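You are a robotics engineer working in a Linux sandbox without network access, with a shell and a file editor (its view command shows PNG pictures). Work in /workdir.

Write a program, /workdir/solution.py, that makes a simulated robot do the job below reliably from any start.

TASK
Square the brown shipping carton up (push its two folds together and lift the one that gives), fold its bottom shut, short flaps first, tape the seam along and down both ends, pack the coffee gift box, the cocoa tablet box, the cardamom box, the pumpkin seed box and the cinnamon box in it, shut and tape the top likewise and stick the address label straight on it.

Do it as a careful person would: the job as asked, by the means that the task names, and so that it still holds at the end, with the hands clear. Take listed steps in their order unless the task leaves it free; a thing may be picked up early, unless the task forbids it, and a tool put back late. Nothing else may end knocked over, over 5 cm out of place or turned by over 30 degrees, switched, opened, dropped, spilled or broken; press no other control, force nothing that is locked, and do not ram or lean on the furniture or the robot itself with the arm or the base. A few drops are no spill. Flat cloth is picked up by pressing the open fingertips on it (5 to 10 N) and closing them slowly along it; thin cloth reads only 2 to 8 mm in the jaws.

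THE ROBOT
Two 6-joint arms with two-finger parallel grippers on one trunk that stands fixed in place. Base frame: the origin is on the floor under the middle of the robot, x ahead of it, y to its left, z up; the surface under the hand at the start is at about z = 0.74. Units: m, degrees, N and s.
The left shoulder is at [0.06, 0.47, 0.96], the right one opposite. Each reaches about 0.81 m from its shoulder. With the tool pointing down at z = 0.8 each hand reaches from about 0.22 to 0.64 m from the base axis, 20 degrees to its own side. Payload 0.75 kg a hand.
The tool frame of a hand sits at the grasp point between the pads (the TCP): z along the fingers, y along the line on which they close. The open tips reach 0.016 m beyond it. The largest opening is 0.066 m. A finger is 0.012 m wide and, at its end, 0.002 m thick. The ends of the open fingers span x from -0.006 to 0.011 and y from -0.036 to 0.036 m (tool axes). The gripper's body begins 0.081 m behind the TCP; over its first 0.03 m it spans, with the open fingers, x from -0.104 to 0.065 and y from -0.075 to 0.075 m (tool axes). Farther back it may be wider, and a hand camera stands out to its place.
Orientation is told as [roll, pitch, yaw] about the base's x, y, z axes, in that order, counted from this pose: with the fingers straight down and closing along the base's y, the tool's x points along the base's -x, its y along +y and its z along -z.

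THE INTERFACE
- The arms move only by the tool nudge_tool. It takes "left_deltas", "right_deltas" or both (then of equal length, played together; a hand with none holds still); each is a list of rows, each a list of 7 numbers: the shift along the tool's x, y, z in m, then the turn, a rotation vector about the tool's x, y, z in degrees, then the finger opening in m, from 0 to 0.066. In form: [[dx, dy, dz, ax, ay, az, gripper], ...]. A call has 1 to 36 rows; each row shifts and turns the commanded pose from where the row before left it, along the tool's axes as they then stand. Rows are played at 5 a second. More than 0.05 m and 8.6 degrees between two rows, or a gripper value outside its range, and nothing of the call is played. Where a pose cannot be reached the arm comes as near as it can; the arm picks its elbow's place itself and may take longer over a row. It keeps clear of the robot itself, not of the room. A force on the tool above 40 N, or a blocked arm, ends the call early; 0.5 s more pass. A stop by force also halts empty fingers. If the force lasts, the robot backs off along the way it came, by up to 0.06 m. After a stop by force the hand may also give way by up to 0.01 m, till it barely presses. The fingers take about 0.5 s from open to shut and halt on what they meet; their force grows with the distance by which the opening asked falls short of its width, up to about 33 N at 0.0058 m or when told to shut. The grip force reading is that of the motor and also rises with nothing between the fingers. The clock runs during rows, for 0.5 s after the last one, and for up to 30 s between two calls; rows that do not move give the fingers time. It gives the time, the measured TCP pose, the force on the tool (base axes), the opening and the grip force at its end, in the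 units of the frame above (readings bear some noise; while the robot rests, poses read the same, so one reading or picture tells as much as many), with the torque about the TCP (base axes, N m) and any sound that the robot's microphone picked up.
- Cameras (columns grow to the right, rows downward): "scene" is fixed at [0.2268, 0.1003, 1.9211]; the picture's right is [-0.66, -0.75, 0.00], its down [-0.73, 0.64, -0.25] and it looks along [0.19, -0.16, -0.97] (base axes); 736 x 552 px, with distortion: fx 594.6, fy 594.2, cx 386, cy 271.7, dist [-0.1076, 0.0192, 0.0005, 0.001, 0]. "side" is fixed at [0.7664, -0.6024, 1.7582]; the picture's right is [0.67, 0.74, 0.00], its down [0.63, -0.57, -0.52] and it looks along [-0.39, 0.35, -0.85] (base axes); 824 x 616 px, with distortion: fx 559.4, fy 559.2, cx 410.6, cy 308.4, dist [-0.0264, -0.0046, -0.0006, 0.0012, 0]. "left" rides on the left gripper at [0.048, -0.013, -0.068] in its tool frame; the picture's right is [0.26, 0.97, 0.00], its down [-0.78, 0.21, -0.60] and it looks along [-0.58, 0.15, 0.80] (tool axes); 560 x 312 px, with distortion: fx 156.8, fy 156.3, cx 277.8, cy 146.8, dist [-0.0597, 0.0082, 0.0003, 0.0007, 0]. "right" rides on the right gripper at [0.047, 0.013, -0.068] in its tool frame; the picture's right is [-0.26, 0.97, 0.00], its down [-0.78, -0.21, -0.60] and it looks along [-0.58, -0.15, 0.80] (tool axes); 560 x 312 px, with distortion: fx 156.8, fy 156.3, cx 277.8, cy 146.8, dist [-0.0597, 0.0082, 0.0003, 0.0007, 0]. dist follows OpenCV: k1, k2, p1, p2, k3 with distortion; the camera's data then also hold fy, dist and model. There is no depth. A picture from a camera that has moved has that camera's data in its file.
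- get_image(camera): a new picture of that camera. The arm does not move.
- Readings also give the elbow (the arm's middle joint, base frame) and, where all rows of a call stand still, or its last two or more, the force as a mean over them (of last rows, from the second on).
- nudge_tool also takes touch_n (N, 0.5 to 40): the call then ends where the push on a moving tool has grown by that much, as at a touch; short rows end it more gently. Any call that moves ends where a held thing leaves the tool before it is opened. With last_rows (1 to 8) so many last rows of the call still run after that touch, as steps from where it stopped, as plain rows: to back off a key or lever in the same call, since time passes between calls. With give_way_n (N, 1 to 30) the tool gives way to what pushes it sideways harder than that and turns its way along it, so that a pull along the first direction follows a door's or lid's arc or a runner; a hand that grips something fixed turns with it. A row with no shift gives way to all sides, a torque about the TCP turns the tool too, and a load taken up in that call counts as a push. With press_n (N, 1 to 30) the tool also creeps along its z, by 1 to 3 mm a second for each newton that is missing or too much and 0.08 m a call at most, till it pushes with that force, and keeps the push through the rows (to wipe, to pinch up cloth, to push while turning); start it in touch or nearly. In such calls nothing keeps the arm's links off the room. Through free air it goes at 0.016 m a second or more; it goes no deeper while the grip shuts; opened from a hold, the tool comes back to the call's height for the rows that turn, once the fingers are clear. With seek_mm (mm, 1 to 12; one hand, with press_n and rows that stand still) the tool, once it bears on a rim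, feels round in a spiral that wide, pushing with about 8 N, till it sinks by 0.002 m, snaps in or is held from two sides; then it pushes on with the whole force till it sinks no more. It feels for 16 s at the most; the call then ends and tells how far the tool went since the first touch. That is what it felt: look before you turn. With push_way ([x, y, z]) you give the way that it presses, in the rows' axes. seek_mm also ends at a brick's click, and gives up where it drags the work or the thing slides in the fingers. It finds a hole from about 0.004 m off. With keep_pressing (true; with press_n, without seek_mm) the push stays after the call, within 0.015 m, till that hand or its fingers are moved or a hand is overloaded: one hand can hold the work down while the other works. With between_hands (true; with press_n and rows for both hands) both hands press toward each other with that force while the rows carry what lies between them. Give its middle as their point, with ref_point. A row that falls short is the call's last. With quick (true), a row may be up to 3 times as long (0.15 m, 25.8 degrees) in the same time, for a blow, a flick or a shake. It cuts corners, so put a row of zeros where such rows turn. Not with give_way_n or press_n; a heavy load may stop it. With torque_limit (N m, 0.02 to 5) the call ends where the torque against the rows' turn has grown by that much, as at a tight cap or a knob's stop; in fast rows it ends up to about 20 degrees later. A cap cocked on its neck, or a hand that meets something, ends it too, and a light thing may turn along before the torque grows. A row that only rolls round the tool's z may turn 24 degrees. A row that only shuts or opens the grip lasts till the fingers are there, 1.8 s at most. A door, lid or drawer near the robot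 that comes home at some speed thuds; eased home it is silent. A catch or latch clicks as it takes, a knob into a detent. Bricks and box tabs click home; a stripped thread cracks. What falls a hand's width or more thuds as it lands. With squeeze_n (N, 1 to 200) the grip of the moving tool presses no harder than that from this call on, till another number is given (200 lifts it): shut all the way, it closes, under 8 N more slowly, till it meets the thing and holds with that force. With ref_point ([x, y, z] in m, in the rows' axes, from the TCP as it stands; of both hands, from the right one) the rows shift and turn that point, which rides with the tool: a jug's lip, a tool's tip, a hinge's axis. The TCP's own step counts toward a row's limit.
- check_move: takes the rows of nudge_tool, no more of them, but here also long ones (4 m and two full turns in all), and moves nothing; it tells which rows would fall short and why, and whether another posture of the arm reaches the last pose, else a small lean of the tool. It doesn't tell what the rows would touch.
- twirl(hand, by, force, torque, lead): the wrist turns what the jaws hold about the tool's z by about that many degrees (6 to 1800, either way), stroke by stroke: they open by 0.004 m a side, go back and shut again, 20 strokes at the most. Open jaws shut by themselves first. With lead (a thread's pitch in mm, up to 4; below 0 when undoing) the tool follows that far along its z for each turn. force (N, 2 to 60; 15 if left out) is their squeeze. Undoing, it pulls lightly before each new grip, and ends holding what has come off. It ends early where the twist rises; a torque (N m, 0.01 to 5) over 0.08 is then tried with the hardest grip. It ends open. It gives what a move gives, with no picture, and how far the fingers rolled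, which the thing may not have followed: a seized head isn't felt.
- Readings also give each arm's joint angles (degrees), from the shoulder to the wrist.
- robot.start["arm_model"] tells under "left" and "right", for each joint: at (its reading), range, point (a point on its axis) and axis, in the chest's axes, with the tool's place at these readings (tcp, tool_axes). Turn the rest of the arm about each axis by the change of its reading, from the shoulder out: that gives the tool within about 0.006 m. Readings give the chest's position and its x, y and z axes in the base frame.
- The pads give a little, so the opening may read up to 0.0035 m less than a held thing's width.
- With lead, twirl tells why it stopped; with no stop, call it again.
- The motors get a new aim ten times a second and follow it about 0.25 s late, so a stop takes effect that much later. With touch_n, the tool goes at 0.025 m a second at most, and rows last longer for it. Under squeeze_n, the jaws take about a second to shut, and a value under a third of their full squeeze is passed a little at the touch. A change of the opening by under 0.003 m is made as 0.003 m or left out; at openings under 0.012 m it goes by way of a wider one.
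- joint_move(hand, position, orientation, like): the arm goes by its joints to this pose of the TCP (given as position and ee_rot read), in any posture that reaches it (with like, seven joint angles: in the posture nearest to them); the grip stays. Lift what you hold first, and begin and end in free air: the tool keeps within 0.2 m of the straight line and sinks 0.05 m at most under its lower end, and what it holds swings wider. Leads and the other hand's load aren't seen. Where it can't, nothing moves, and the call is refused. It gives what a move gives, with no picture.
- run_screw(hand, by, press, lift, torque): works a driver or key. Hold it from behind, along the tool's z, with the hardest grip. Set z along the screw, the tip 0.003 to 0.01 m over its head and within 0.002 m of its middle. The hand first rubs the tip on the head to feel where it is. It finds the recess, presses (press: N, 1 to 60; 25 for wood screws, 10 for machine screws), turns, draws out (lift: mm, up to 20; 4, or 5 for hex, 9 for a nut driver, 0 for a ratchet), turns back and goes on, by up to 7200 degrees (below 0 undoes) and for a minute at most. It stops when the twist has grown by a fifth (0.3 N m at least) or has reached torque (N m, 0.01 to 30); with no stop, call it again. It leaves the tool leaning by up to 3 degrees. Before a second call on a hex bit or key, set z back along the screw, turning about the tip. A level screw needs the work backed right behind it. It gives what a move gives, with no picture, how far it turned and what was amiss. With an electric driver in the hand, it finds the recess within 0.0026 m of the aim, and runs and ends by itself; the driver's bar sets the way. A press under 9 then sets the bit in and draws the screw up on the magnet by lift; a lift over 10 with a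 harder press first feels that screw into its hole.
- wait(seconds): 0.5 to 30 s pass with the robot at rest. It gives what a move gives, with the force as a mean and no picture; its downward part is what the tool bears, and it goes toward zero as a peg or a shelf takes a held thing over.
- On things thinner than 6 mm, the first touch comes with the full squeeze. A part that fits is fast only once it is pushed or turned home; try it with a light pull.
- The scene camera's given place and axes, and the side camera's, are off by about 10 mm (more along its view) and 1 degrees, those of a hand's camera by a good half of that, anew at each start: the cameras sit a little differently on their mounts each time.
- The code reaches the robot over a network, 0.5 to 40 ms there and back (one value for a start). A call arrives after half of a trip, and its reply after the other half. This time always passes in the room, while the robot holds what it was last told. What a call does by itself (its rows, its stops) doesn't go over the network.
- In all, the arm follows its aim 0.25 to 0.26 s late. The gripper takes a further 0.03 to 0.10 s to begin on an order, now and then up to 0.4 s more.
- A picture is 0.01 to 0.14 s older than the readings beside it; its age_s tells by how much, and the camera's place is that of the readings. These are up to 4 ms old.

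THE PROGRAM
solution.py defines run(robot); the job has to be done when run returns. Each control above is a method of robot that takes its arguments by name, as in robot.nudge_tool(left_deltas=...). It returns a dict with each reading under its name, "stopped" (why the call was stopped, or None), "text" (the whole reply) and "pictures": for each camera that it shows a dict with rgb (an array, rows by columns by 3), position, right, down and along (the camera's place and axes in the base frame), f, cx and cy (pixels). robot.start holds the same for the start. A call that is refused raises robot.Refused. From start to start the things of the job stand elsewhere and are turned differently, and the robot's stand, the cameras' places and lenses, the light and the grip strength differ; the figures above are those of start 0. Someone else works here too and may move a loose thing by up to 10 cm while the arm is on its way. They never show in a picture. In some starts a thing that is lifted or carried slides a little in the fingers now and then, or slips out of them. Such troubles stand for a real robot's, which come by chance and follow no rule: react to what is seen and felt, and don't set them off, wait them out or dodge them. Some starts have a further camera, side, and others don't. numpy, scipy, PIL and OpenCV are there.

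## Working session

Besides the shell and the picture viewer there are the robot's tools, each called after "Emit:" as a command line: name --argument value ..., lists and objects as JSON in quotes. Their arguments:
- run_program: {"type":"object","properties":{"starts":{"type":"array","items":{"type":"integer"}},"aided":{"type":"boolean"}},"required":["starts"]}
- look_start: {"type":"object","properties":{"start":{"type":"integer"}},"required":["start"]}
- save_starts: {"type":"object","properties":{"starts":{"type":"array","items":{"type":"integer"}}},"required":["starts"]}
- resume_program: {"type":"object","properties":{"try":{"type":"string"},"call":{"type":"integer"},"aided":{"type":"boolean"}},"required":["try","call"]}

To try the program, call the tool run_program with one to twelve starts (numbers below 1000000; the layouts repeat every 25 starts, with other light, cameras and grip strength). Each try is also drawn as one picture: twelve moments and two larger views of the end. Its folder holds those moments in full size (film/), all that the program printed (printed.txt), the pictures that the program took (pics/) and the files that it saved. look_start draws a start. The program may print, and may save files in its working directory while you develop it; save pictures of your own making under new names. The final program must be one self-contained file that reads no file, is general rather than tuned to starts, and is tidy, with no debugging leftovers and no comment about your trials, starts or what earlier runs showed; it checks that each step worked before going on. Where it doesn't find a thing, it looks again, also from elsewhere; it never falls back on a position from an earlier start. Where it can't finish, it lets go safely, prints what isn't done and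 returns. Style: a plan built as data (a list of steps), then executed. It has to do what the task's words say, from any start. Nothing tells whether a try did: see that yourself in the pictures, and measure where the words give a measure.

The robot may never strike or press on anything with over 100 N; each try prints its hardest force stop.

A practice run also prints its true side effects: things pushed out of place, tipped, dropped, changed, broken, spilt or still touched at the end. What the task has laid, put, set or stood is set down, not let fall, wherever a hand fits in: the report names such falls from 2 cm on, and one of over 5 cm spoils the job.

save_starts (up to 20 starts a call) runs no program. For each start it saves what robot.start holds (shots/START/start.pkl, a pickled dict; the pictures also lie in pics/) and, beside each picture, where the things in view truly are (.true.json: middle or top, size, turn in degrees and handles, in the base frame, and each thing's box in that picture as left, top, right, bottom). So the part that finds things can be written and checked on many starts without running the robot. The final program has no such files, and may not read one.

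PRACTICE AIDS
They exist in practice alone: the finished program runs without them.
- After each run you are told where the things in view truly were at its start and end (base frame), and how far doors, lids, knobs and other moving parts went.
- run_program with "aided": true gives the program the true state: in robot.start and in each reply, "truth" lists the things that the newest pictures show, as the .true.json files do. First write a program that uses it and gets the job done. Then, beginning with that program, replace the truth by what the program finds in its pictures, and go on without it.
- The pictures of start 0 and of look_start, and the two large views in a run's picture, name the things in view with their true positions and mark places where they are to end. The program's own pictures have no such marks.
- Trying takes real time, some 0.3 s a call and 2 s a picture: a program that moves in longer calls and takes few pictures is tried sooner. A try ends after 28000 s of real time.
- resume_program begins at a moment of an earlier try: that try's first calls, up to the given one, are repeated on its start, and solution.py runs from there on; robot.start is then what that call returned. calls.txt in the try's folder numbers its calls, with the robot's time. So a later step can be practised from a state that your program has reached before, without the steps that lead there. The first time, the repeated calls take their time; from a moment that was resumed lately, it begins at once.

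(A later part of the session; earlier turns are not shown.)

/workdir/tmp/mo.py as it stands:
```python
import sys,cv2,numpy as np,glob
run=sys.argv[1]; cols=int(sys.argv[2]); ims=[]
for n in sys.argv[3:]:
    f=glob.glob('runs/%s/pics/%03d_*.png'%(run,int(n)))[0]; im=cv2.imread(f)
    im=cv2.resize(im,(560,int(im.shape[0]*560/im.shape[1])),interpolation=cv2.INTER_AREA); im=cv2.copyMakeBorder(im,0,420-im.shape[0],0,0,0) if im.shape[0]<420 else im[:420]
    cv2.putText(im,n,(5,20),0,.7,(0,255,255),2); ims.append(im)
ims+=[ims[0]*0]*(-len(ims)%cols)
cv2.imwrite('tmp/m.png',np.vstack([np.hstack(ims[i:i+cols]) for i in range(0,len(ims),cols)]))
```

View /workdir/tmp/m.png

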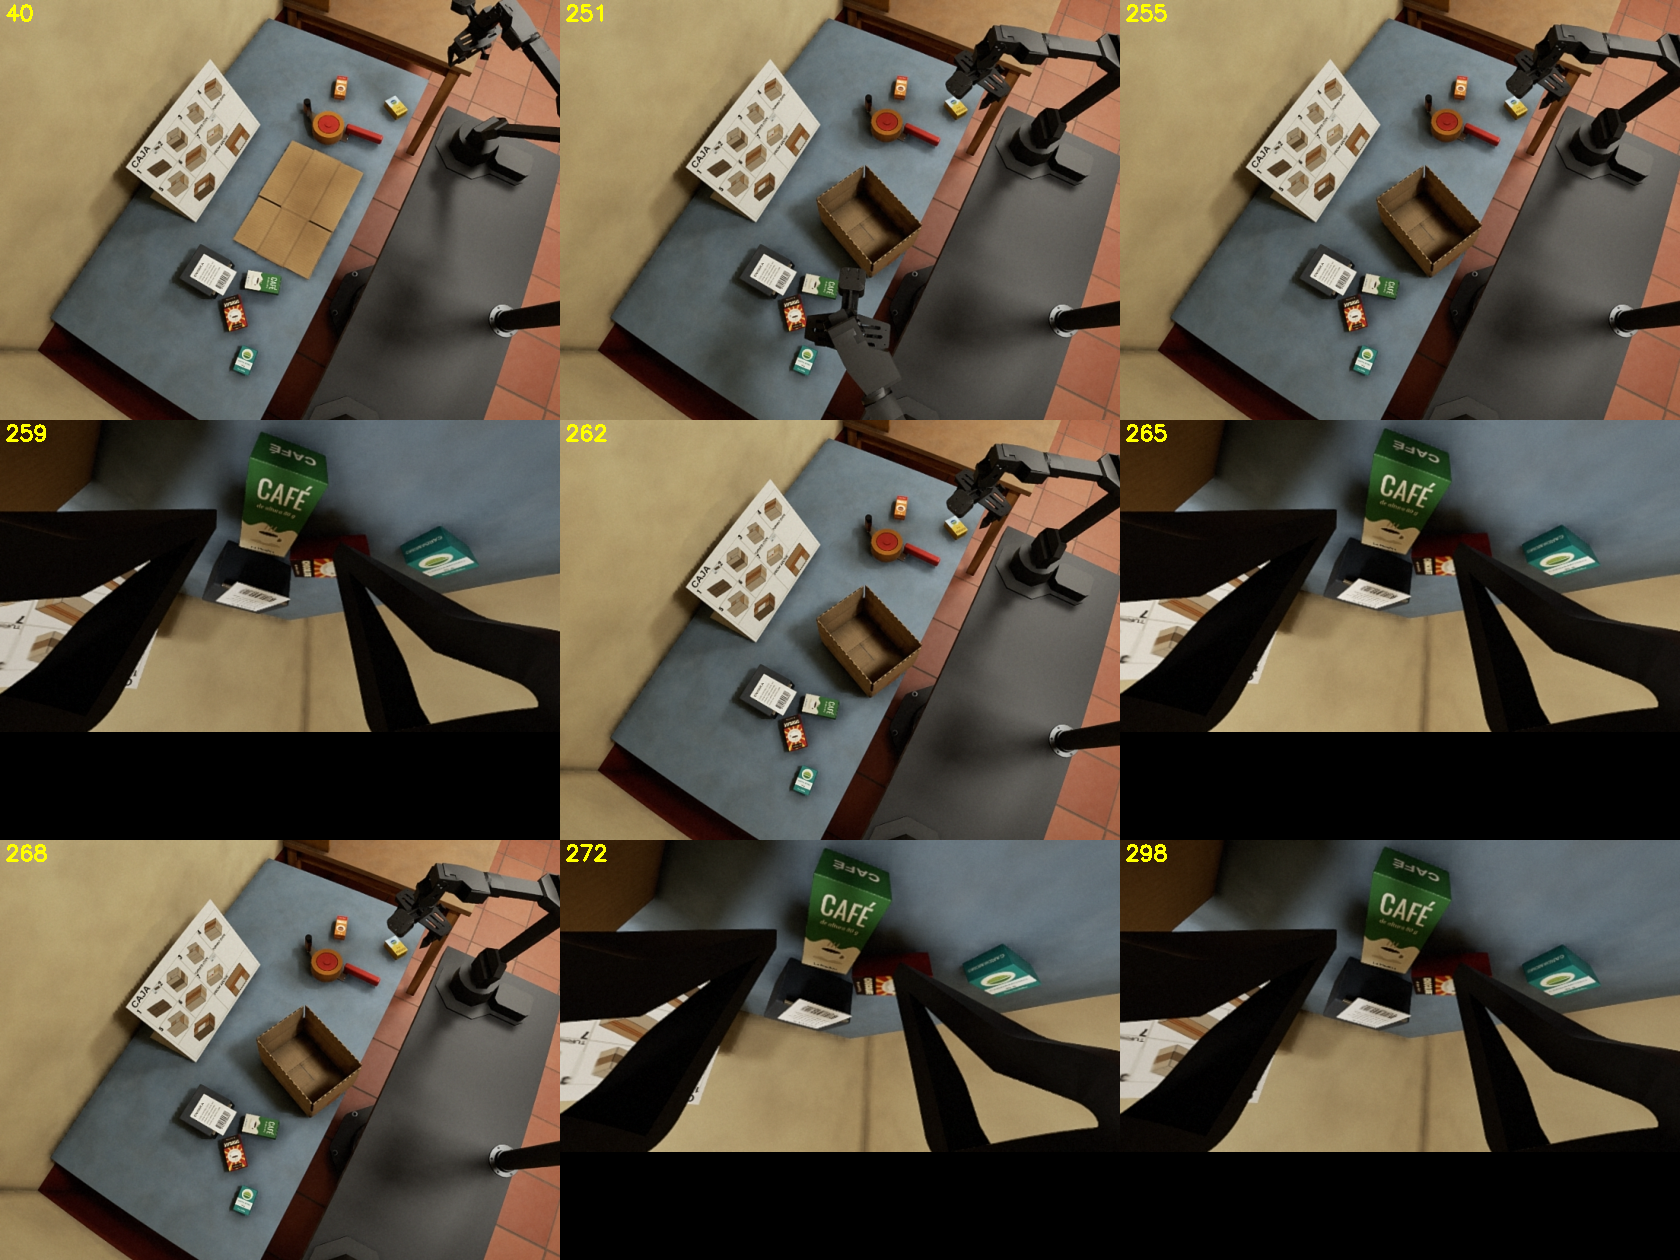

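```bash
cd /workdir && cp solution.py tmp/solution_137.py && python tmp/mo.py 137_start6019 3 40 245 248 252 266 272 277 280 285 && printf "exec(open('/workdir/dev/h.py').read())\ndef run(robot): drive(robot,None,'pack_box_coco',2)\n" > solution.py; sed -n 150,220p dev/h.py; cat src/c_sight.py
```

```text
    sh=job.loose[name]; t=D.truth.get(name) or D.truth.get('red '+name); e=''
    if t: p=mine(t['handles'][0] if 'gun' in name else t['centre']); e='err %s %.1f'%(mm(sh.value[:2]-p[:2]),wrap(sh.yaw-t['yaw']-(0 if 'gun' in name else 90)-yaw_of(D.gauge[0][:,0]),180))
    log('  over',D.n,name[:4],mm(sh.value[:2]),'%.0f'%sh.yaw,e)
    if D.record: cv2.imwrite('fit%03d.jpg'%D.n,draw(view,[sh],2)[:,:,::-1])
lib.seen=seen
def confirmed(job,name,view,merit):
    if merit<.7 or view.arm: log('  confirm',D.n,name[:4],'hand' if view.arm else 'scene','%.2f'%merit)
lib.confirmed=confirmed
def keep(view):
    if D.record: cv2.imwrite('tape%03d.jpg'%D.n,np.uint8(view.rgb)[:,:,::-1])
lib.keep=keep
def truegun():
    """roller and axes of the gun in the right hand"""
    t=gun_truth(D.truth)
    if not t or D.dry: return None,None
    d=D.gauge[0]@t['d']; z=-D.job.rig.right.pose.R[:,2]; z=unit(z-d*(d@z)); G=np.c_[d,np.cross(z,d),z]@rot_z(-10.2)
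    return mine(t['h'])+G@ROLLER,G
def inhand(tag=''):
    r,G=truegun(); a=D.job.rig.right; P=a.pose
    if r is not None: log(tag,D.n,'roller in hand',mm((r-P.p)@P.R),'turn',rotvec(P.R.T@G@DOWN@rot_z(180)).round(1),'gap',a.gap,'lag',mm(a.lag),a.q.round(0).astype(int))
lib.inhand=inhand
def rolled(tag,want):
    r,G=truegun(); C=ct(); a=D.job.rig.right; site=D.job.site
    if r is None or not C: return
    t=heading(yaw_of(C['R'][:,1])); t=t*np.sign(t@site.along); M=np.array([t,np.cross(t,Z),Z]); x=-G[:,0]
    log(tag,D.n,'want',mm(want[:2]),want[2],'true',mm(M@(r-C['c'])),'al %.0f'%np.degrees(np.arctan2(x[2],x@t)),'ax',np.degrees(M@G[:,2])[[0,2]].round().astype(int),'lag',mm(M@a.lag),'slid',mm(M@(C['c']-site.centre))[:2],'%.1f'%wrap(yaw_of(t)-site.yaw),'fl',*['%.0f'%v for k,v in sorted(C['fl'].items()) if k[0] in 'fb' and v>20],'rips',D.job.rig.sounds.count('rip'))
lib.rolled=rolled; D.mute=True
def boxlog(name,arm,tag):
    if D.dry: return
    t=D.truth.get(name); C=ct(); site=D.job.site; M=np.array([site.along,site.across,Z]); o=[]
    if t:
        c=mine(t['centre']); P=arm.pose
        o=['hand',mm((c-P.p)@P.R),'tilt',t.get('tilt')]+(['at',mm(M@(c-site.centre-FLOOR*Z)),'yaw %.0f'%wrap(t['yaw']-90+yaw_of(D.gauge[0][:,0])-site.yaw,180)] if tag!='lifted' else [])
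    if C and tag not in('lifted','over'): o+=['slid',mm(M@(C['c']-site.centre))[:2],*['%s=%.0f'%(k,v) for k,v in C['fl'].items() if k[1]=='t' and abs(v)>3]]
    log('  ',name[:4],tag,D.n,*o,'lag',mm(M@arm.lag),'gap',arm.gap)
lib.boxlog=boxlog
def labellog(tag):
    if D.dry: return
    t=D.truth.get('address label'); f=D.truth.get('label feeder'); a=D.job.rig.left; site=D.job.site; M=np.array([site.along,site.across,Z])
    if t: c=mine(t['centre']); log('  label',tag,D.n,'hand',mm((c-a.tips)@a.pose.R),'site',mm(M@(c-site.at(0,0,LONG_HINGE))),'yaw',t['yaw'],'tilt',t['tilt'],'z',t['foot_top_z'],'size',t['size'],'feeder',f and (mm(f['centre'][:2]),f['yaw']),'gap',a.gap,'lag',mm(a.lag),mm(D.job.rig.right.lag))
    else: log('  label',tag,'unseen')
lib.labellog=labellog
exec(open('/workdir/dev/clash.py').read())
def views_at(run,call,count=3):
    """job and the last pictures up to that call, offline"""
    run=os.path.basename(glob.glob('/workdir/runs/%s*'%run)[0]); D.record=False; D.out=sys.stdout
    n0=max(m[0] for m in loadall('/workdir/runs/%s/marks.pkl'%run) if m[0]<call); restore(None,run,n0); job=D.job
    RR=[x for x in loadall('/workdir/runs/%s/replies.pkl'%run) if n0<x[0]<=call and x[2]]; want=[n for n,k,r in RR if k=='get_image'][-count:]; V=[]
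    for n,k,r in RR:
        take(r)
        if 'left_position' in r:
            for a in job.rig.arms.values(): a.read(r)
        if n in want: (cam,p),=unpack(r)['pictures'].items(); V.append(job.eyes.view(cam,p))
    return job,V
def trueshape():
    C=ct(); up=C['R'][2,0]; e='b' if up<0 else 't'; yaw=yaw_of(C['R'][:,1]*(1 if up<0 else -1)); o='fbrl' if up<0 else 'fblr'
    return Site(flat(C['c']),yaw,ON_FLAPS if up<0 else ON_BOTTOM,C['th'] if up<0 else 180-C['th']),[C['fl'].get(w+e,0) for w in o]
def wedgelog():
    if D.dry: return
    C=ct(); site=D.job.site; a=D.job.rig.right
    if not C: return
    t=heading(yaw_of(C['R'][:,1])); t=t*np.sign(t@site.along); M=np.array([t,np.cross(t,Z),Z])
    log('   right tips',mm(M@(a.tips-C['c'])-SHORT_HINGE*Z),'lag',mm(M@a.lag),'slid',mm(M@(C['c']-site.centre))[:2],'%.1f'%wrap(yaw_of(t)-site.yaw))
lib.wedgelog=wedgelog

def guntruth():
    t=D.truth.get('red tape gun')
    if not t: return 'unseen'
    g=gun_truth(D.truth); return 'h %s yaw %.0f pitch %.0f tilt %s'%(mm(mine(g['h'])),yaw_of(g['d']),np.degrees(np.arcsin(g['d'][2])),t['tilt'])
def gunlog(tag):
    if D.dry: return


# --------------------------------------------------------------------------- pictures

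WORK_AREA = grid(np.arange(0.3, 0.72, 0.01), np.arange(-0.65, 0.65, 0.01), [TABLE])
WHITE = (0.11, -0.09)  # the tint that overexposed pixels have lost


def covers(blocks, eye, rays):
    """Whether each ray from the eye meets any of the blocks."""
    hit = np.zeros(len(rays), bool)
    for centre, inverse in zip(blocks[:, 0], np.linalg.inv(blocks[:, 1:])):
        start, way = ((eye - centre) @ inverse)[:, None], inverse.T @ rays.T + 1e-12
        one, other = (-1 - start) / way, (1 - start) / way
        hit |= np.maximum(np.minimum(one, other).max(0), 0) < np.maximum(one, other).min(0)
    return hit


class View:
    """One picture, its camera, and its colours told relative to the blue of the table."""

    def __init__(self, picture, arm, guesses):
        self.rgb = picture["rgb"].astype(np.float32)
        self.focal = vec(picture["f"], picture.get("fy", picture["f"]))
        self.centre = vec(picture["cx"], picture["cy"])
        self.dist = vec(*picture.get("dist", [0] * 5))
        self.given = Pose(vec(*picture["position"]), np.array([picture["right"], picture["down"], picture["along"]]).T)
        self.arm, self.guesses = arm, guesses
        if arm:
            self.told, self.q, self.gap = arm.told, arm.q, arm.gap
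            self.given = Pose((self.given.p - arm.told.p) @ arm.told.R, arm.told.R.T @ self.given.R)
        self.state = self.tool = self.eye = self.axes = self.colours = None
        self.shades = {}
        self.place()

    def place(self):
        """Put the camera where the guesses have it: the first moves it on its mount, the last with its hand."""
        state = np.concatenate([guess.value for guess in self.guesses])
        if not np.array_equal(state, self.state):
            self.state, self.eye, self.axes = state, self.given.p + state[:3], rotation(state[3:6]) @ self.given.R
            if self.arm:
                p, R, _ = self.arm.corrected(self.told, self.q)
                self.tool = Pose(p + state[-6:-3], rotation(state[-3:]) @ R)
                self.eye, self.axes = self.tool.p + self.tool.R @ self.eye, self.tool.R @ self.axes

    def project(self, points):
        local = (points - self.eye) @ self.axes
        x, y = np.clip(local[..., :2] / np.maximum(local[..., 2:], 1e-3), -3.5, 3.5).T
        k1, k2, p1, p2, k3 = self.dist
        r = x * x + y * y
        radial = 1 + r * (k1 + r * (k2 + r * k3))
        return np.array([x * radial + 2 * p1 * x * y + p2 * (r + 2 * x * x),
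                         y * radial + p1 * (r + 2 * y * y) + 2 * p2 * x * y]).T * self.focal + self.centre

    def rays(self, pixels):
        ideal = ((np.asarray(pixels, float) - self.centre) / self.focal).reshape(-1, 1, 2)
        plain = cv2.undistortPointsIter(ideal, np.eye(3), self.dist, None, None, (cv2.TERM_CRITERIA_COUNT, 20, 0))
        return np.insert(plain[:, 0], 2, 1, axis=1) @ self.axes.T

    def sample(self, image, pixels):
        """The image's values at pixels, given as an array of rows of points."""
        parts = [cv2.remap(image, np.float32(pixels[at:at + 30000]), None, cv2.INTER_LINEAR) for at in range(0, len(pixels), 30000)]
        return np.concatenate(parts) if parts else np.zeros(pixels.shape[:2] + image.shape[2:])

    def hide(self, blocks):
        """Note which pixels the blocks stand before."""
        height, width = self.rgb.shape[:2]
        pixels = grid(np.arange(2, height, 4), np.arange(2, width, 4))[:, ::-1]
        covered = covers(blocks, self.eye, self.rays(pixels)).reshape(len(range(2, height, 4)), -1)
        clear = cv2.resize(np.float32(~covered), (width, height))
        clear[[0, -1]] = clear[:, [0, -1]] = 0
        self.shades["clear"] = cv2.erode(np.float32(clear > 0.5), np.ones((7, 7)))

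    def shows(self, points):
        ahead = (points - self.eye) @ self.axes[:, 2] > 0.02
        return ahead & (self.sample(self.shades["clear"], self.project(points)[:, None])[:, 0] > 0.5)

    def balance(self, table=None):
        """Tell each pixel's log red and log blue over green and its light relative to the table's; returns these."""
        logs = np.log(cv2.GaussianBlur(self.rgb, (0, 0), 0.7) + 8)
        colours = np.dstack([logs[..., 0] - logs[..., 1], logs[..., 2] - logs[..., 1], logs.mean(2)])
        shown = WORK_AREA[self.shows(WORK_AREA)]
        if len(shown) > 100:
            seen = self.sample(colours, self.project(shown)[:, None])[:, 0]
            seen = seen[seen[:, 2] > np.percentile(seen[:, 2], 90) - 0.8]
            blueness = seen[:, 1] - seen[:, 0]
            if table is None:
                table = np.median(seen[blueness > np.percentile(blueness, 85) - 0.15], axis=0)
            alike = seen[np.linalg.norm(seen[:, :2] - table[:2], axis=1) < 0.12]
            if len(alike) > 30:
                table = vec(*table[:2], np.median(alike[:, 2]))
        self.colours = np.float32(colours - table)
        glare = cv2.GaussianBlur(ramp(self.rgb.max(2), 238, 252) * ramp(self.rgb.min(2), 200, 230), (0, 0), 0.7)
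        self.colours[..., :2] += glare[..., None] * (WHITE - self.colours[..., :2])
        return table

    def shade(self, name):
        """How much each pixel is of the named colour, from 0 to 1."""
        if name not in self.shades:
            self.shades[name] = 1 - self.shade(name[4:]) if name.startswith("not ") \
                else np.float32(COLOURS[name](*self.colours.transpose(2, 0, 1)))
        return self.shades[name]


COLOURS = {
    "table": lambda red, blue, light: (ramp(np.abs(red - blue + 0.04 + 0.05 * light), 0.2, 0.13) * ramp(np.abs(red + blue), 0.17, 0.09)
                                       * ramp(light, -1.4, -1.1)),
    "card": lambda red, blue, light: (ramp(red - blue + 0.3 * np.minimum(light, 0), 0.25, 0.38) * ramp(red - blue, 1.7, 1.45)
                                      * ramp(red, -0.05, 0.05) * ramp(blue + 0.6 * red, 0.05, -0.05) * ramp(light, -2.3, -2)),
    "red": lambda red, blue, light: ramp(red + 0.6 * blue, 0.35, 0.55),
    "tape": lambda red, blue, light: ndimage.grey_closing(ramp(red - blue, 0.85, 1.15), 7),  # across its glints
    "dark": lambda red, blue, light: ramp(light, -0.55, -0.85),
    "white": lambda red, blue, light: (np.maximum(ramp(light, -0.25, 0.05) * ramp(red - blue, 0.05, 0.11), ramp(light, 0.15, 0.24))
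                                       * ramp(red - blue, 0.5, 0.42)),
}


class Shape(Guess):
    """A thing made of blocks, which follow from some numbers; the first three are x, y and yaw."""

    def __init__(self, build, colours, value, spread):
        super().__init__(value, spread)
        self.build, self.colours, self.built = build, colours, (None, None)

    @property
    def blocks(self):
        if self.built[0] != tuple(self.value):
            self.built = tuple(self.value), self.build(*self.value)
        return self.built[1]

    @property
    def centre(self):
        return flat(self.value)

    @property
    def yaw(self):
        return self.value[2]

    def outline(self, view, spacing=0.008):
        """A function that gives points along its outline in the view; their tangents, and the way outward."""
        blocks, index, local, along = self.blocks, [], [], []
        for number, lengths in enumerate(np.linalg.norm(blocks[:, 1:], axis=2)):
            for axis, count in enumerate((2 * lengths / spacing).astype(int)):
                for corner in ((1, 1), (1, -1), (-1, 1), (-1, -1)):
                    local += [(1, *corner[:axis], (2 * k + 1) / count - 1, *corner[axis:]) for k in range(count)]
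                index += [number] * 4 * count
                along += [axis + 1] * 4 * count
        index, local = np.array(index), np.array(local)
        points, tangents = np.einsum("nk,nkd->nd", local, blocks[index]), blocks[index, along]
        rays = points - view.eye
        aside = np.cross(rays, tangents)
        aside /= np.linalg.norm(aside, axis=1)[:, None]
        hair = aside * np.linalg.norm(rays, axis=1)[:, None] * 0.4 / view.focal[0]
        this, that = covers(blocks, view.eye, rays + hair), covers(blocks, view.eye, rays - hair)
        keep = (this != that) & view.shows(points)
        index, local = index[keep], local[keep]
        return (lambda: np.einsum("nk,nkd->nd", local, self.blocks[index]), tangents[keep],
                np.where(this[:, None], -aside, aside)[keep])


class Fingers:
    """The outline of the open fingers in their own hand's camera, the nearer finger first."""
    colours = ("dark", "not dark")
    CORNERS = np.array([[(0.0143, 0.0415, -0.009), (0.0084, 0.0325, TIP), (-0.0028, 0.033, TIP), (-0.017, 0.0368, -0.024)],
                        [(0.0155, -0.0352, -0.009), (0.008, -0.0325, TIP), (-0.0024, -0.033, TIP), (-0.0016, -0.0267, -0.024)]])

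    def outline(self, view):
        corners, steps = self.CORNERS * (1, view.arm.sign, 1), np.r_[0:0.9:12j, 1.25:1.75:4j, 2.08:2.99:14j]
        tangents = np.diff(corners, axis=1)[:, steps.astype(int)]
        points = corners[:, steps.astype(int)] + tangents * (steps % 1)[:, None]
        outward = points - corners.mean(1, keepdims=True)
        return (lambda: view.tool.p + points.reshape(-1, 3) @ view.tool.R.T,
                tangents.reshape(-1, 3) @ view.tool.R.T, outward.reshape(-1, 3) @ view.tool.R.T)


class Sighting:
    """The places where a view shows the edges of a shape, looked for within reach pixels of its outline."""

    def __init__(self, view, shape, reach):
        view.place()
        self.view, self.shape = view, shape
        self.points, tangents, outward = shape.outline(view)
        self.found = np.zeros(len(tangents), bool)
        self.normals = self.places = np.zeros((0, 2))
        if len(tangents):
            pixels, ahead, beside = (view.project(self.points() + 0.002 * way) for way in (0, tangents, outward))
            normals = (ahead - pixels)[:, ::-1] * (1, -1)
            normals *= (np.sign((normals * (beside - pixels)).sum(1)) / (np.linalg.norm(normals, axis=1) + 1e-12))[:, None]
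            self.look_along(pixels, normals, reach)

    def look_along(self, pixels, normals, reach):
        view, offsets = self.view, np.arange(-reach - 5, reach + 5.1, 0.5)
        lines = pixels[:, None] + offsets[:, None] * normals[:, None]
        inside, outside = (ndimage.uniform_filter1d(view.sample(view.shade(name), lines), 5, axis=1)
                           for name in self.shape.colours)
        merit = inside[:, 5:-15] * outside[:, 16:-4] * (1 - 0.5 * outside[:, 5:-15])
        best = np.argmax(merit * (1 - 0.25 * np.abs(offsets[10:-10]) / reach)
                         + 0.1 * (outside[:, 12:-8] - outside[:, 8:-12]), axis=1)
        places = pixels + offsets[best + 10, None] * normals
        for _ in range(2):
            profile = view.sample(view.rgb, places[:, None] + np.arange(-3, 3.1, 0.5)[:, None] * normals[:, None])
            profile -= profile[:, -2:].mean(1, keepdims=True)
            contrast = profile[:, :2].mean(1)
            share = np.einsum("nkc,nc->nk", profile, contrast) / ((contrast ** 2).sum(1)[:, None] + 1)
            places += (0.5 * np.clip(share, 0, 1).sum(1, keepdims=True) - 3.25) * normals
        self.found = (merit[np.arange(len(best)), best] > 0.45) & (np.linalg.norm(contrast, axis=1) > 12)
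        self.normals, self.places = normals[self.found], places[self.found]

    def misses(self):
        """By how many pixels the outline lies outside the edges found for it."""
        self.view.place()
        return ((self.view.project(self.points()[self.found]) - self.places) * self.normals).sum(1)


def fit(pairs, guesses, reaches):
    """Adjust the guesses till, for each pair of view and shape, the outline lies on the edges; returns the sightings."""
    columns = [(guess, k) for guess in guesses for k in np.flatnonzero(guess.spread)]
    spread = vec(*(guess.spread[k] for guess, k in columns))
    for reach in reaches:
        sightings = [Sighting(view, shape, reach) for view, shape in pairs]
        for scale in (reach / 3, reach / 6):
            misses = [sighting.misses() for sighting in sightings]
            slopes = [np.zeros((len(part), len(columns))) for part in misses]
            for column, (guess, k) in enumerate(columns):
                guess.value[k] += 0.01 * guess.spread[k]
                for sighting, part, slope in zip(sightings, misses, slopes):
                    if len(part) and (guess is sighting.shape or guess in sighting.view.guesses):
                        slope[:, column] = (sighting.misses() - part) / 0.01
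                guess.value[k] -= 0.01 * guess.spread[k]
            misses, slopes = np.concatenate(misses), np.vstack(slopes)
            drift, step = vec(*(guess.value[k] - guess.prior[k] for guess, k in columns)) / spread, 0 * spread
            for _ in range(5):
                weighted = slopes.T / (1 + ((misses + slopes @ step) / max(scale, 0.5)) ** 2) / max(reach / 4, 1) ** 2
                step = -np.linalg.solve(weighted @ slopes + np.eye(len(columns)), weighted @ misses + drift)
            for (guess, k), change in zip(columns, step * spread):
                guess.value[k] += change
    return sightings


def match(sightings, within=1.2):
    """The share of the outline in sight that lies on edges, to within so many pixels."""
    return sum((np.abs(s.misses()) < within).sum() for s in sightings) / (sum(len(s.found) for s in sightings) + 4)


def laid(points, places):
    """For each place (x, y, yaw) the points turned and shifted to it."""
    spots = (points[:, 0] + 1j * points[:, 1]) * np.exp(1j * np.radians(places[:, 2:])) + places[:, :1] + 1j * places[:, 1:2]
    return np.dstack([spots.real, spots.imag, np.broadcast_to(points[:, 2], spots.shape)])


def evidence(view, name, points):
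    """How much the view has the colour at rows of points, on average for each row; hidden points count as a third."""
    clear = view.shades["clear"]
    return view.sample(view.shade(name) * clear + (1 - clear) / 3 - 1 / 3, view.project(points)).mean(1) + 1 / 3


def likelihoods(view, shape, places, grain):
    """For each place, how well the colours on both sides of the shape's outline suit its standing there."""
    shown, view.shades["clear"] = view.shades["clear"], np.ones_like(view.shades["clear"])
    points, _, outward = shape.outline(view)
    view.shades["clear"] = shown
    if not len(outward):
        return np.zeros(len(places))
    every = max(len(outward) // 40, 1)
    return sum(evidence(view, name, laid(((points() + way * grain * outward - shape.centre) @ rot_z(shape.yaw))[::every], places))
               for name, way in zip(shape.colours, (-1, 1))) / 2


class Eyes:
    """Takes pictures and keeps what is known of the cameras."""

    def __init__(self, rig):
        self.rig = rig
        self.scene = Guess([0] * 6, [0.008, 0.008, 0.012, 0.7, 0.7, 0.7])
        self.tables = {}  # the table's colour in each camera

    def look(self, camera="scene"):
        return self.view(camera, self.rig.call("get_image", camera=camera)["pictures"][camera])

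    def view(self, camera, picture):
        own = self.rig.arms.get(camera)
        slack = Guess([0] * 6, [0.0007] * 3 + [0.12] * 3)
        view = View(picture, own, [own.mount, own.offsets, own.seat, slack] if own else [self.scene])
        view.hide(np.vstack([arm.blocks(arm.q, arm.gap)[np.r_[:6, 11] if arm is own else slice(None)]
                             for arm in self.rig.arms.values()]))
        self.tables[camera] = view.balance(self.tables.get(camera))
        return view
```

View /workdir/tmp/m.png

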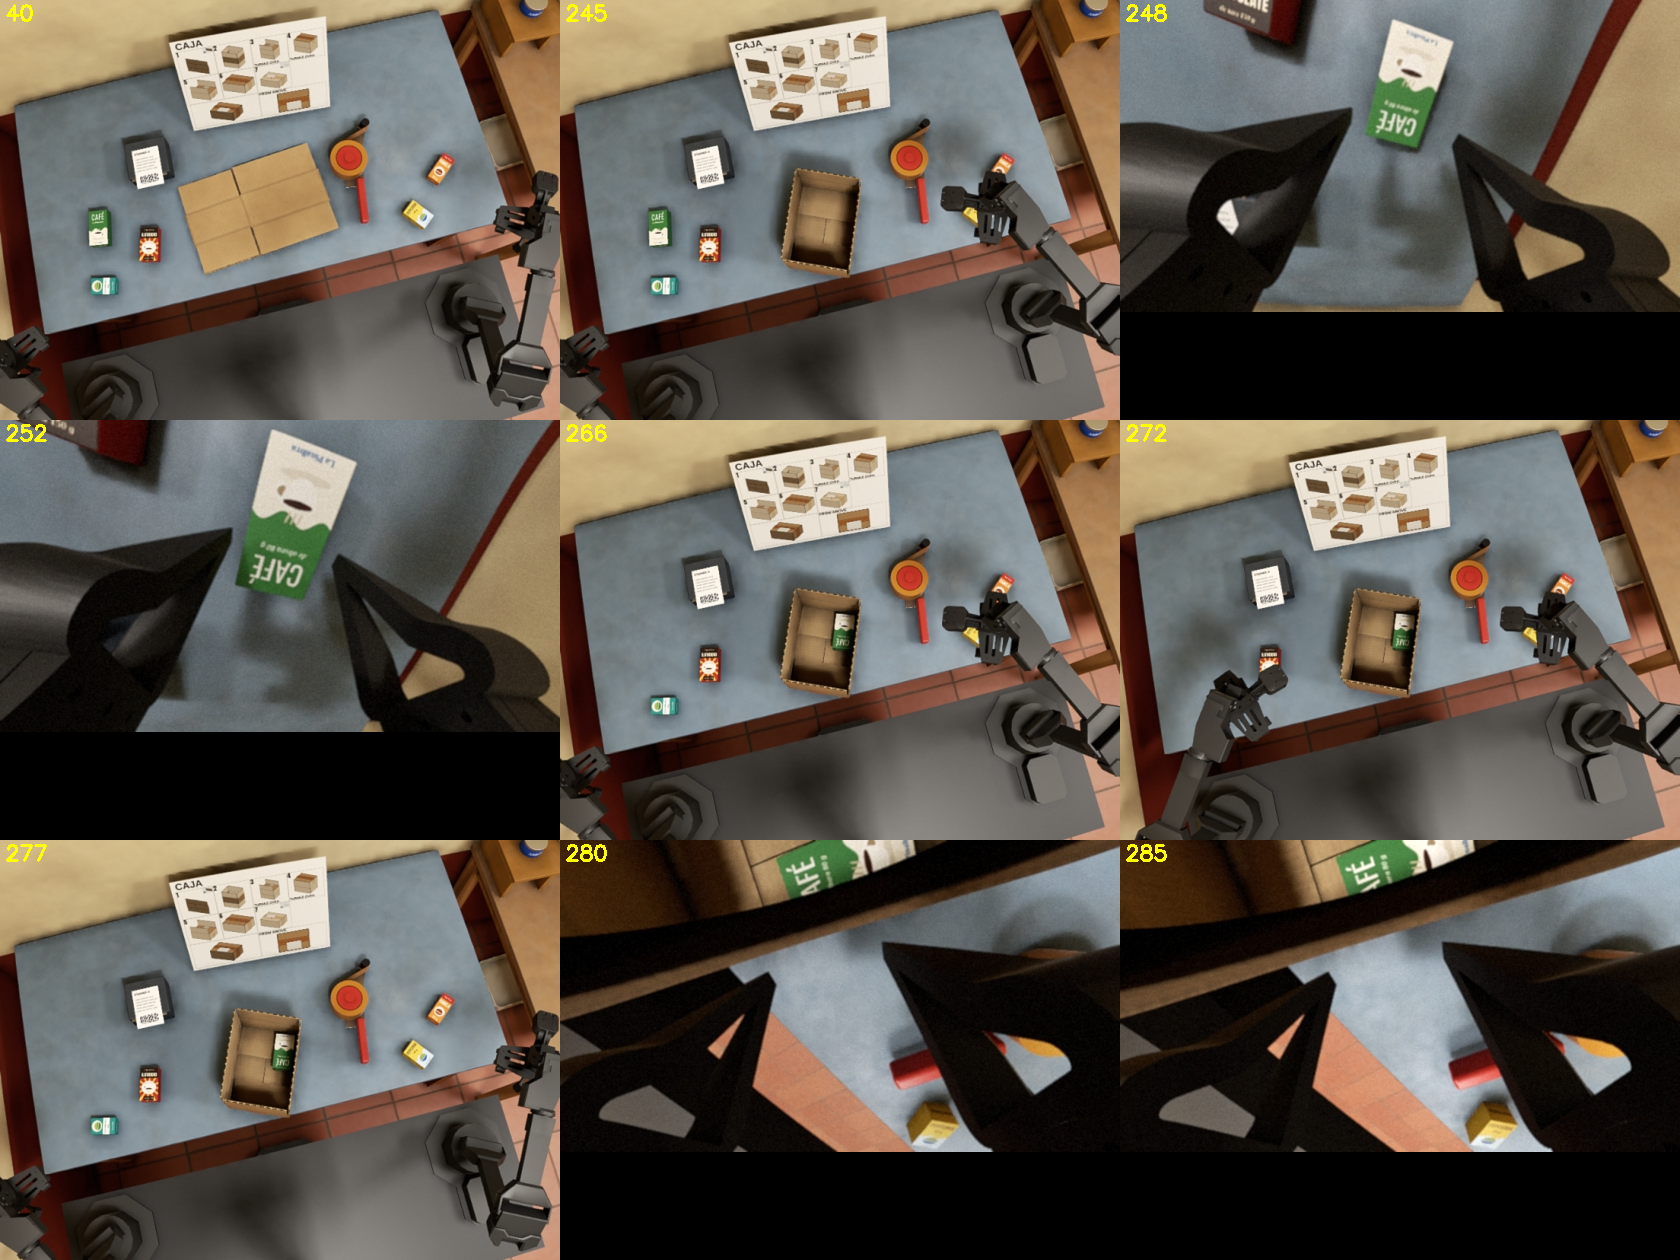

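Emit:
run_program --starts '[6023,6019]' --aided true

```text
start 6023: the program ran to its end; ended at 737 s after 279 calls; force stops 0; side effects: none; picture: runs/138_start6023/film.png
truly, at the start (base frame, m): coffee gift box middle [0.448, 0.207, 0.76], turned 108.0 degrees; brown shipping carton inside top [0.425, 0.015, 0.828], turned -90.0 degrees; cocoa tablet box middle [0.479, 0.324, 0.758], turned 45.0 degrees; cardamom box middle [0.384, 0.423, 0.755], turned -172.0 degrees; pumpkin seed box middle [0.338, -0.568, 0.756], turned 60.0 degrees; cinnamon box middle [0.554, -0.558, 0.754], turned -162.0 degrees; address label middle [0.58, 0.26, 0.815], turned -90.0 degrees; brown shipping carton back bottom flap middle [0.376, -0.155, 0.752], turned to 0.0 degrees (shut 90.0, open 0.0); brown shipping carton right bottom flap middle [0.38, -0.19, 0.745], turned to -0.0 degrees (shut 90.0, open 0.0); brown shipping carton back wall middle [0.47, -0.155, 0.752], turned to 178.0 degrees (shut 90.0, open 0.0); brown shipping carton front bottom flap middle [0.376, 0.015, 0.742], turned to 0.0 degrees (shut 90.0, open 0.0); brown shipping carton right wall middle [0.47, -0.19, 0.745], turned to 2.0 degrees (shut 90.0, open 0.0); brown shipping carton left bottom flap middle [0.38, 0.05, 0.749], turned to 0.0 degrees (shut 90.0, open 0.0); brown shipping carton left wall middle [0.47, 0.05, 0.749], turned to 2.0 degrees (shut 90.0, open 0.0); brown shipping carton back top flap middle [0.564, -0.155, 0.752], turned to 0.0 degrees (shut 90.0, open 0.0); brown shipping carton right top flap middle [0.56, -0.19, 0.745], turned to -0.0 degrees (shut 90.0, open 0.0)
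truly, at the end (base frame, m): brown shipping carton middle [0.373, -0.081, 0.792], turned 158.0 degrees; coffee gift box middle [0.446, 0.213, 0.76], turned 103.0 degrees; brown shipping carton inside top [0.406, 0.0, 0.748], turned 158.0 degrees; cocoa tablet box middle [0.479, 0.324, 0.758], turned 45.0 degrees; cardamom box middle [0.384, 0.423, 0.755], turned -172.0 degrees; pumpkin seed box middle [0.338, -0.568, 0.756], turned 60.0 degrees; cinnamon box middle [0.554, -0.558, 0.754], turned -162.0 degrees; address label middle [0.58, 0.26, 0.815], turned -90.0 degrees
truly, parts that move: brown shipping carton back bottom flap turns from 90 (shut) to 0 (open) degrees: 0 at the start, -5.6 to 90.3 on the way, 90.2 at the end; brown shipping carton right bottom flap turns from 90 (shut) to 0 (open) degrees: -0 at the start, -0.3 to 172 on the way, 89.9 at the end; brown shipping carton back wall turns from 90 (shut) to 0 (open) degrees: 178 at the start, 45 to 178 on the way, 88 at the end; brown shipping carton front bottom flap turns from 90 (shut) to 0 (open) degrees: 0 at the start, -1.5 to 90.3 on the way, 90.2 at the end; brown shipping carton right wall turns from 90 (shut) to 0 (open) degrees: 2 at the start, 2 to 135 on the way, 92 at the end; brown shipping carton left bottom flap turns from 90 (shut) to 0 (open) degrees: 0 at the start, -1.3 to 172 on the way, 89.9 at the end; brown shipping carton left wall turns from 90 (shut) to 0 (open) degrees: 2 at the start, 2 to 135 on the way, 92.1 at the end; brown shipping carton back top flap turns from 90 (shut) to 0 (open) degrees: 0 at the start, 0 to 1.3 on the way, 0.9 at the end
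Trouble: the coffee gift box is not to be found
Trouble: the coffee gift box is not to be found

start 6019: the program ran to its end; ended at 677 s after 261 calls; force stops 0; side effects: none; picture: runs/138_start6019/film.png
truly, at the start (base frame, m): brown shipping carton middle [0.475, 0.089, 0.742], turned -85.0 degrees; coffee gift box middle [0.527, 0.46, 0.76], turned -98.0 degrees; brown shipping carton inside top [0.43, 0.085, 0.828], turned -85.0 degrees; cocoa tablet box middle [0.446, 0.326, 0.758], turned 78.0 degrees; cardamom box middle [0.361, 0.478, 0.755], turned -12.0 degrees; pumpkin seed box middle [0.347, -0.441, 0.756], turned -52.0 degrees; cinnamon box middle [0.464, -0.55, 0.754], turned -140.0 degrees; address label middle [0.656, 0.28, 0.815], turned -91.0 degrees; brown shipping carton back bottom flap middle [0.397, -0.089, 0.752], turned to 0.0 degrees (shut 90.0, open 0.0); brown shipping carton back wall middle [0.491, -0.08, 0.752], turned to 178.0 degrees (shut 90.0, open 0.0); brown shipping carton front bottom flap middle [0.381, 0.08, 0.742], turned to 0.0 degrees (shut 90.0, open 0.0); brown shipping carton left bottom flap middle [0.382, 0.115, 0.749], turned to 0.0 degrees (shut 90.0, open 0.0); brown shipping carton left wall middle [0.471, 0.124, 0.749], turned to 2.0 degrees (shut 90.0, open 0.0); brown shipping carton back top flap middle [0.584, -0.071, 0.752], turned to 0.0 degrees (shut 90.0, open 0.0); red tape gun middle [0.513, -0.29, 0.769], turned -9.0 degrees; brown shipping carton front top flap middle [0.568, 0.098, 0.742], turned to 0.0 degrees (shut 90.0, open 0.0)
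truly, at the end (base frame, m): brown shipping carton middle [0.374, -0.08, 0.792], turned 159.0 degrees; coffee gift box middle [0.44, -0.064, 0.767], turned 69.0 degrees; brown shipping carton inside top [0.406, 0.001, 0.748], turned 159.0 degrees; cocoa tablet box middle [0.446, 0.326, 0.758], turned 78.0 degrees; cardamom box middle [0.361, 0.478, 0.755], turned -12.0 degrees; pumpkin seed box middle [0.347, -0.441, 0.756], turned -52.0 degrees; cinnamon box middle [0.464, -0.55, 0.754], turned -140.0 degrees; address label middle [0.656, 0.28, 0.815], turned -91.0 degrees
truly, parts that move: brown shipping carton back bottom flap turns from 90 (shut) to 0 (open) degrees: 0 at the start, -4.2 to 90.3 on the way, 90.2 at the end; brown shipping carton back wall turns from 90 (shut) to 0 (open) degrees: 178 at the start, 45 to 178 on the way, 88 at the end; brown shipping carton front bottom flap turns from 90 (shut) to 0 (open) degrees: 0 at the start, -1.6 to 90.4 on the way, 90.2 at the end; brown shipping carton left bottom flap turns from 90 (shut) to 0 (open) degrees: 0 at the start, -1.3 to 172 on the way, 89.9 at the end; brown shipping carton left wall turns from 90 (shut) to 0 (open) degrees: 2 at the start, 2 to 135 on the way, 92 at the end; brown shipping carton back top flap turns from 90 (shut) to 0 (open) degrees: 0 at the start, -0.3 to 1.2 on the way, 1.1 at the end; brown shipping carton front top flap turns from 90 (shut) to 0 (open) degrees: 0 at the start, -0.7 to 3.6 on the way, -0 at the end; brown shipping carton left top flap turns from 90 (shut) to 0 (open) degrees: 0 at the start, -1.3 to 1.2 on the way, 1.2 at the end
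Trouble: the coffee gift box is not in the carton
Trouble: the coffee gift box is not to be found
```

```bash
cd /workdir && for r in 138_start6023 138_start6019; do echo == $r; grep -n "" runs/$r/log.txt | sed -n '/pack_box_coff/,$p' | cut -c1-160 | head -40; done
```

```text
== 138_start6023
143:MARK 213 pack_box_coff
144:  confirm 218 coff hand 0.58
145:  confirm 221 coff scene 0.64
146:  confirm 225 coff hand 0.57
147:  confirm 228 coff scene 0.64
148:  confirm 230 coff hand 0.58
149:  confirm 233 coff scene 0.64
150:  confirm 236 coff hand 0.57
151:TROUBLE 237 pack_box_coff the coffee gift box is not to be found
152:at 237  th=92 c [406   0 792] yaw=-21.9 tilt=0 roll=180 bb=90 fb=90 rb=90 lag [-1 -1 -3] [ 3 -3  5]
153:PRINT Trouble: the coffee gift box is not to be found
154:MARK 237 let_go
155:done 0s 244 STALE th=92 c [406   0 792] yaw=-21.9 tilt=0 roll=180 bb=90 rb=90 lag [ 1 -1  6] [ 0 -2  2]
156:MARK 244 review
157:  seen 248 [403   2] [159  87   1   0   0   2] err [-2  2] yaw 0.6 th -4.6 match 0.91 0.87 0.85
158:  seen 248 [403   2] [159  87   1   0  40  40] err [-2  2] yaw 0.6 th -4.5 match 0.66 0.74 0.66
159:  seen 248 [403   2] [159  87   1   0  90  90] err [-2  2] yaw 0.6 th -4.6 match 0.73 0.69 0.65
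160:  seen 248 [403   2] [159  87  90  90  90  90] err [-2  1] yaw 1.1 th -4.9 match 0.58 0.57 0.39
161:done 13s 249 STALE th=92 c [406   0 792] yaw=-22.0 tilt=0 roll=180 rb=90 lag [-3  1  5] [-2 -2  2]
162:MARK 249 pack_box_coff
163:  confirm 251 coff scene 0.63
164:  confirm 255 coff hand 0.58
165:  confirm 258 coff scene 0.64
166:  confirm 262 coff hand 0.56
167:  confirm 265 coff scene 0.64
168:  confirm 267 coff hand 0.58
169:  confirm 270 coff scene 0.64
170:  confirm 274 coff hand 0.58
171:TROUBLE 275 pack_box_coff the coffee gift box is not to be found
172:at 275  th=92 c [406   0 792] yaw=-21.9 tilt=0 roll=180 bb=90 fb=90 rb=90 lag [ 1  1 -5] [-3 -2  1]
173:PRINT Trouble: the coffee gift box is not to be found
174:MARK 275 let_go
175:done 0s 279 STALE th=92 c [406   0 792] yaw=-21.9 tilt=0 roll=180 bb=90 rb=90 lag [-1  2  1] [-3 -2  1]
== 138_start6019
141:MARK 205 pack_box_coff
142:  confirm 211 coff hand 0.89
143:  over 211 coff [523 461] 174 err [-1 -1] 2.3
144:room [53]
145:  close coff 0.86 [1 0 0]
146:   coff lifted 218 hand [ 7  1 16] tilt 1 lag [ 2  0 -8] gap 0.0526
147:   coff over 221 hand [ 6  0 14] tilt 22 at [-29 -18 240] yaw -2 lag [ 1 -2 -2] gap 0.0526
148:   coff in 222 hand [ 5  0 18] tilt 22 at [-54 -39  47] yaw -0 slid [-2  0] lag [-1 -2  8] gap 0.0524
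149:   coff down 223 hand [ 5  0 18] tilt 23 at [-56 -40  37] yaw -1 slid [-2  0] lag [-2 -4 11] gap 0.0524
150:   coff open 224 hand [-2  0 34] tilt 0 at [-54 -46  20] yaw -0 slid [-2  0] lag [-2 -3 10] gap 0.066
151:   coff out 225 hand [-34 -56 230] tilt 0 at [-54 -46  20] yaw -0 slid [-2 -1] lag [ 1 -1  1] gap 0.066
152:  seen 228 [402   4] [160  87   0   0   0   0] err [-2  1] yaw 1.0 th -5.0 match 0.66
153:  confirm 228 coff scene 0.12
154:TROUBLE 228 pack_box_coff the coffee gift box is not in the carton
155:at 228  th=92 c [404   3 792] yaw=-21.3 tilt=0 roll=180 lag [-3 -1  1] [-2  0  5]
156:PRINT Trouble: the coffee gift box is not in the carton
157:MARK 228 let_go
158:done 0s 232 STALE th=92 c [404   3 792] yaw=-21.3 tilt=0 roll=180 lag [-4 -1  0] [-1  2  1]
159:MARK 232 review
160:  seen 236 [402   4] [159  87   2   2   0   2] err [-2  1] yaw 0.5 th -4.8 match 0.80 0.90 0.83
161:  seen 236 [403   4] [159  88   2   2  40  40] err [-1  1] yaw 0.6 th -4.3 match 0.60 0.76 0.71
162:  seen 236 [403   4] [159  88   2   2  90  90] err [-1  1] yaw 0.5 th -4.4 match 0.64 0.69 0.63
163:  seen 236 [403   5] [159  87  90  90  87  90] err [-1  2] yaw 0.4 th -4.7 match 0.52 0.52 0.41
164:  confirm 236 coff scene 0.59
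165:done 16s 237 STALE th=92 c [404   2 792] yaw=-21.4 tilt=0 roll=180 rb=90 lag [-3 -2  2] [-1  2  1]
166:MARK 237 pack_box_coff
167:  confirm 239 coff scene 0.59
168:  confirm 241 coff hand 0.33
169:  confirm 244 coff scene 0.59
170:  confirm 246 coff hand 0.33
171:  confirm 249 coff scene 0.59
172:  confirm 251 coff hand 0.32
173:  confirm 254 coff scene 0.60
174:  confirm 256 coff hand 0.34
175:TROUBLE 257 pack_box_coff the coffee gift box is not to be found
176:at 257  th=92 c [404   3 792] yaw=-21.3 tilt=0 roll=180 fb=90 lb=90 rb=90 lag [-5 -2  1] [-1  0 -4]
177:PRINT Trouble: the coffee gift box is not to be found
178:MARK 257 let_go
179:done 0s 261 STALE th=92 c [404   3 792] yaw=-21.3 tilt=0 roll=180 fb=90 lb=90 lag [-5 -2  2] [-1  1  1]
```

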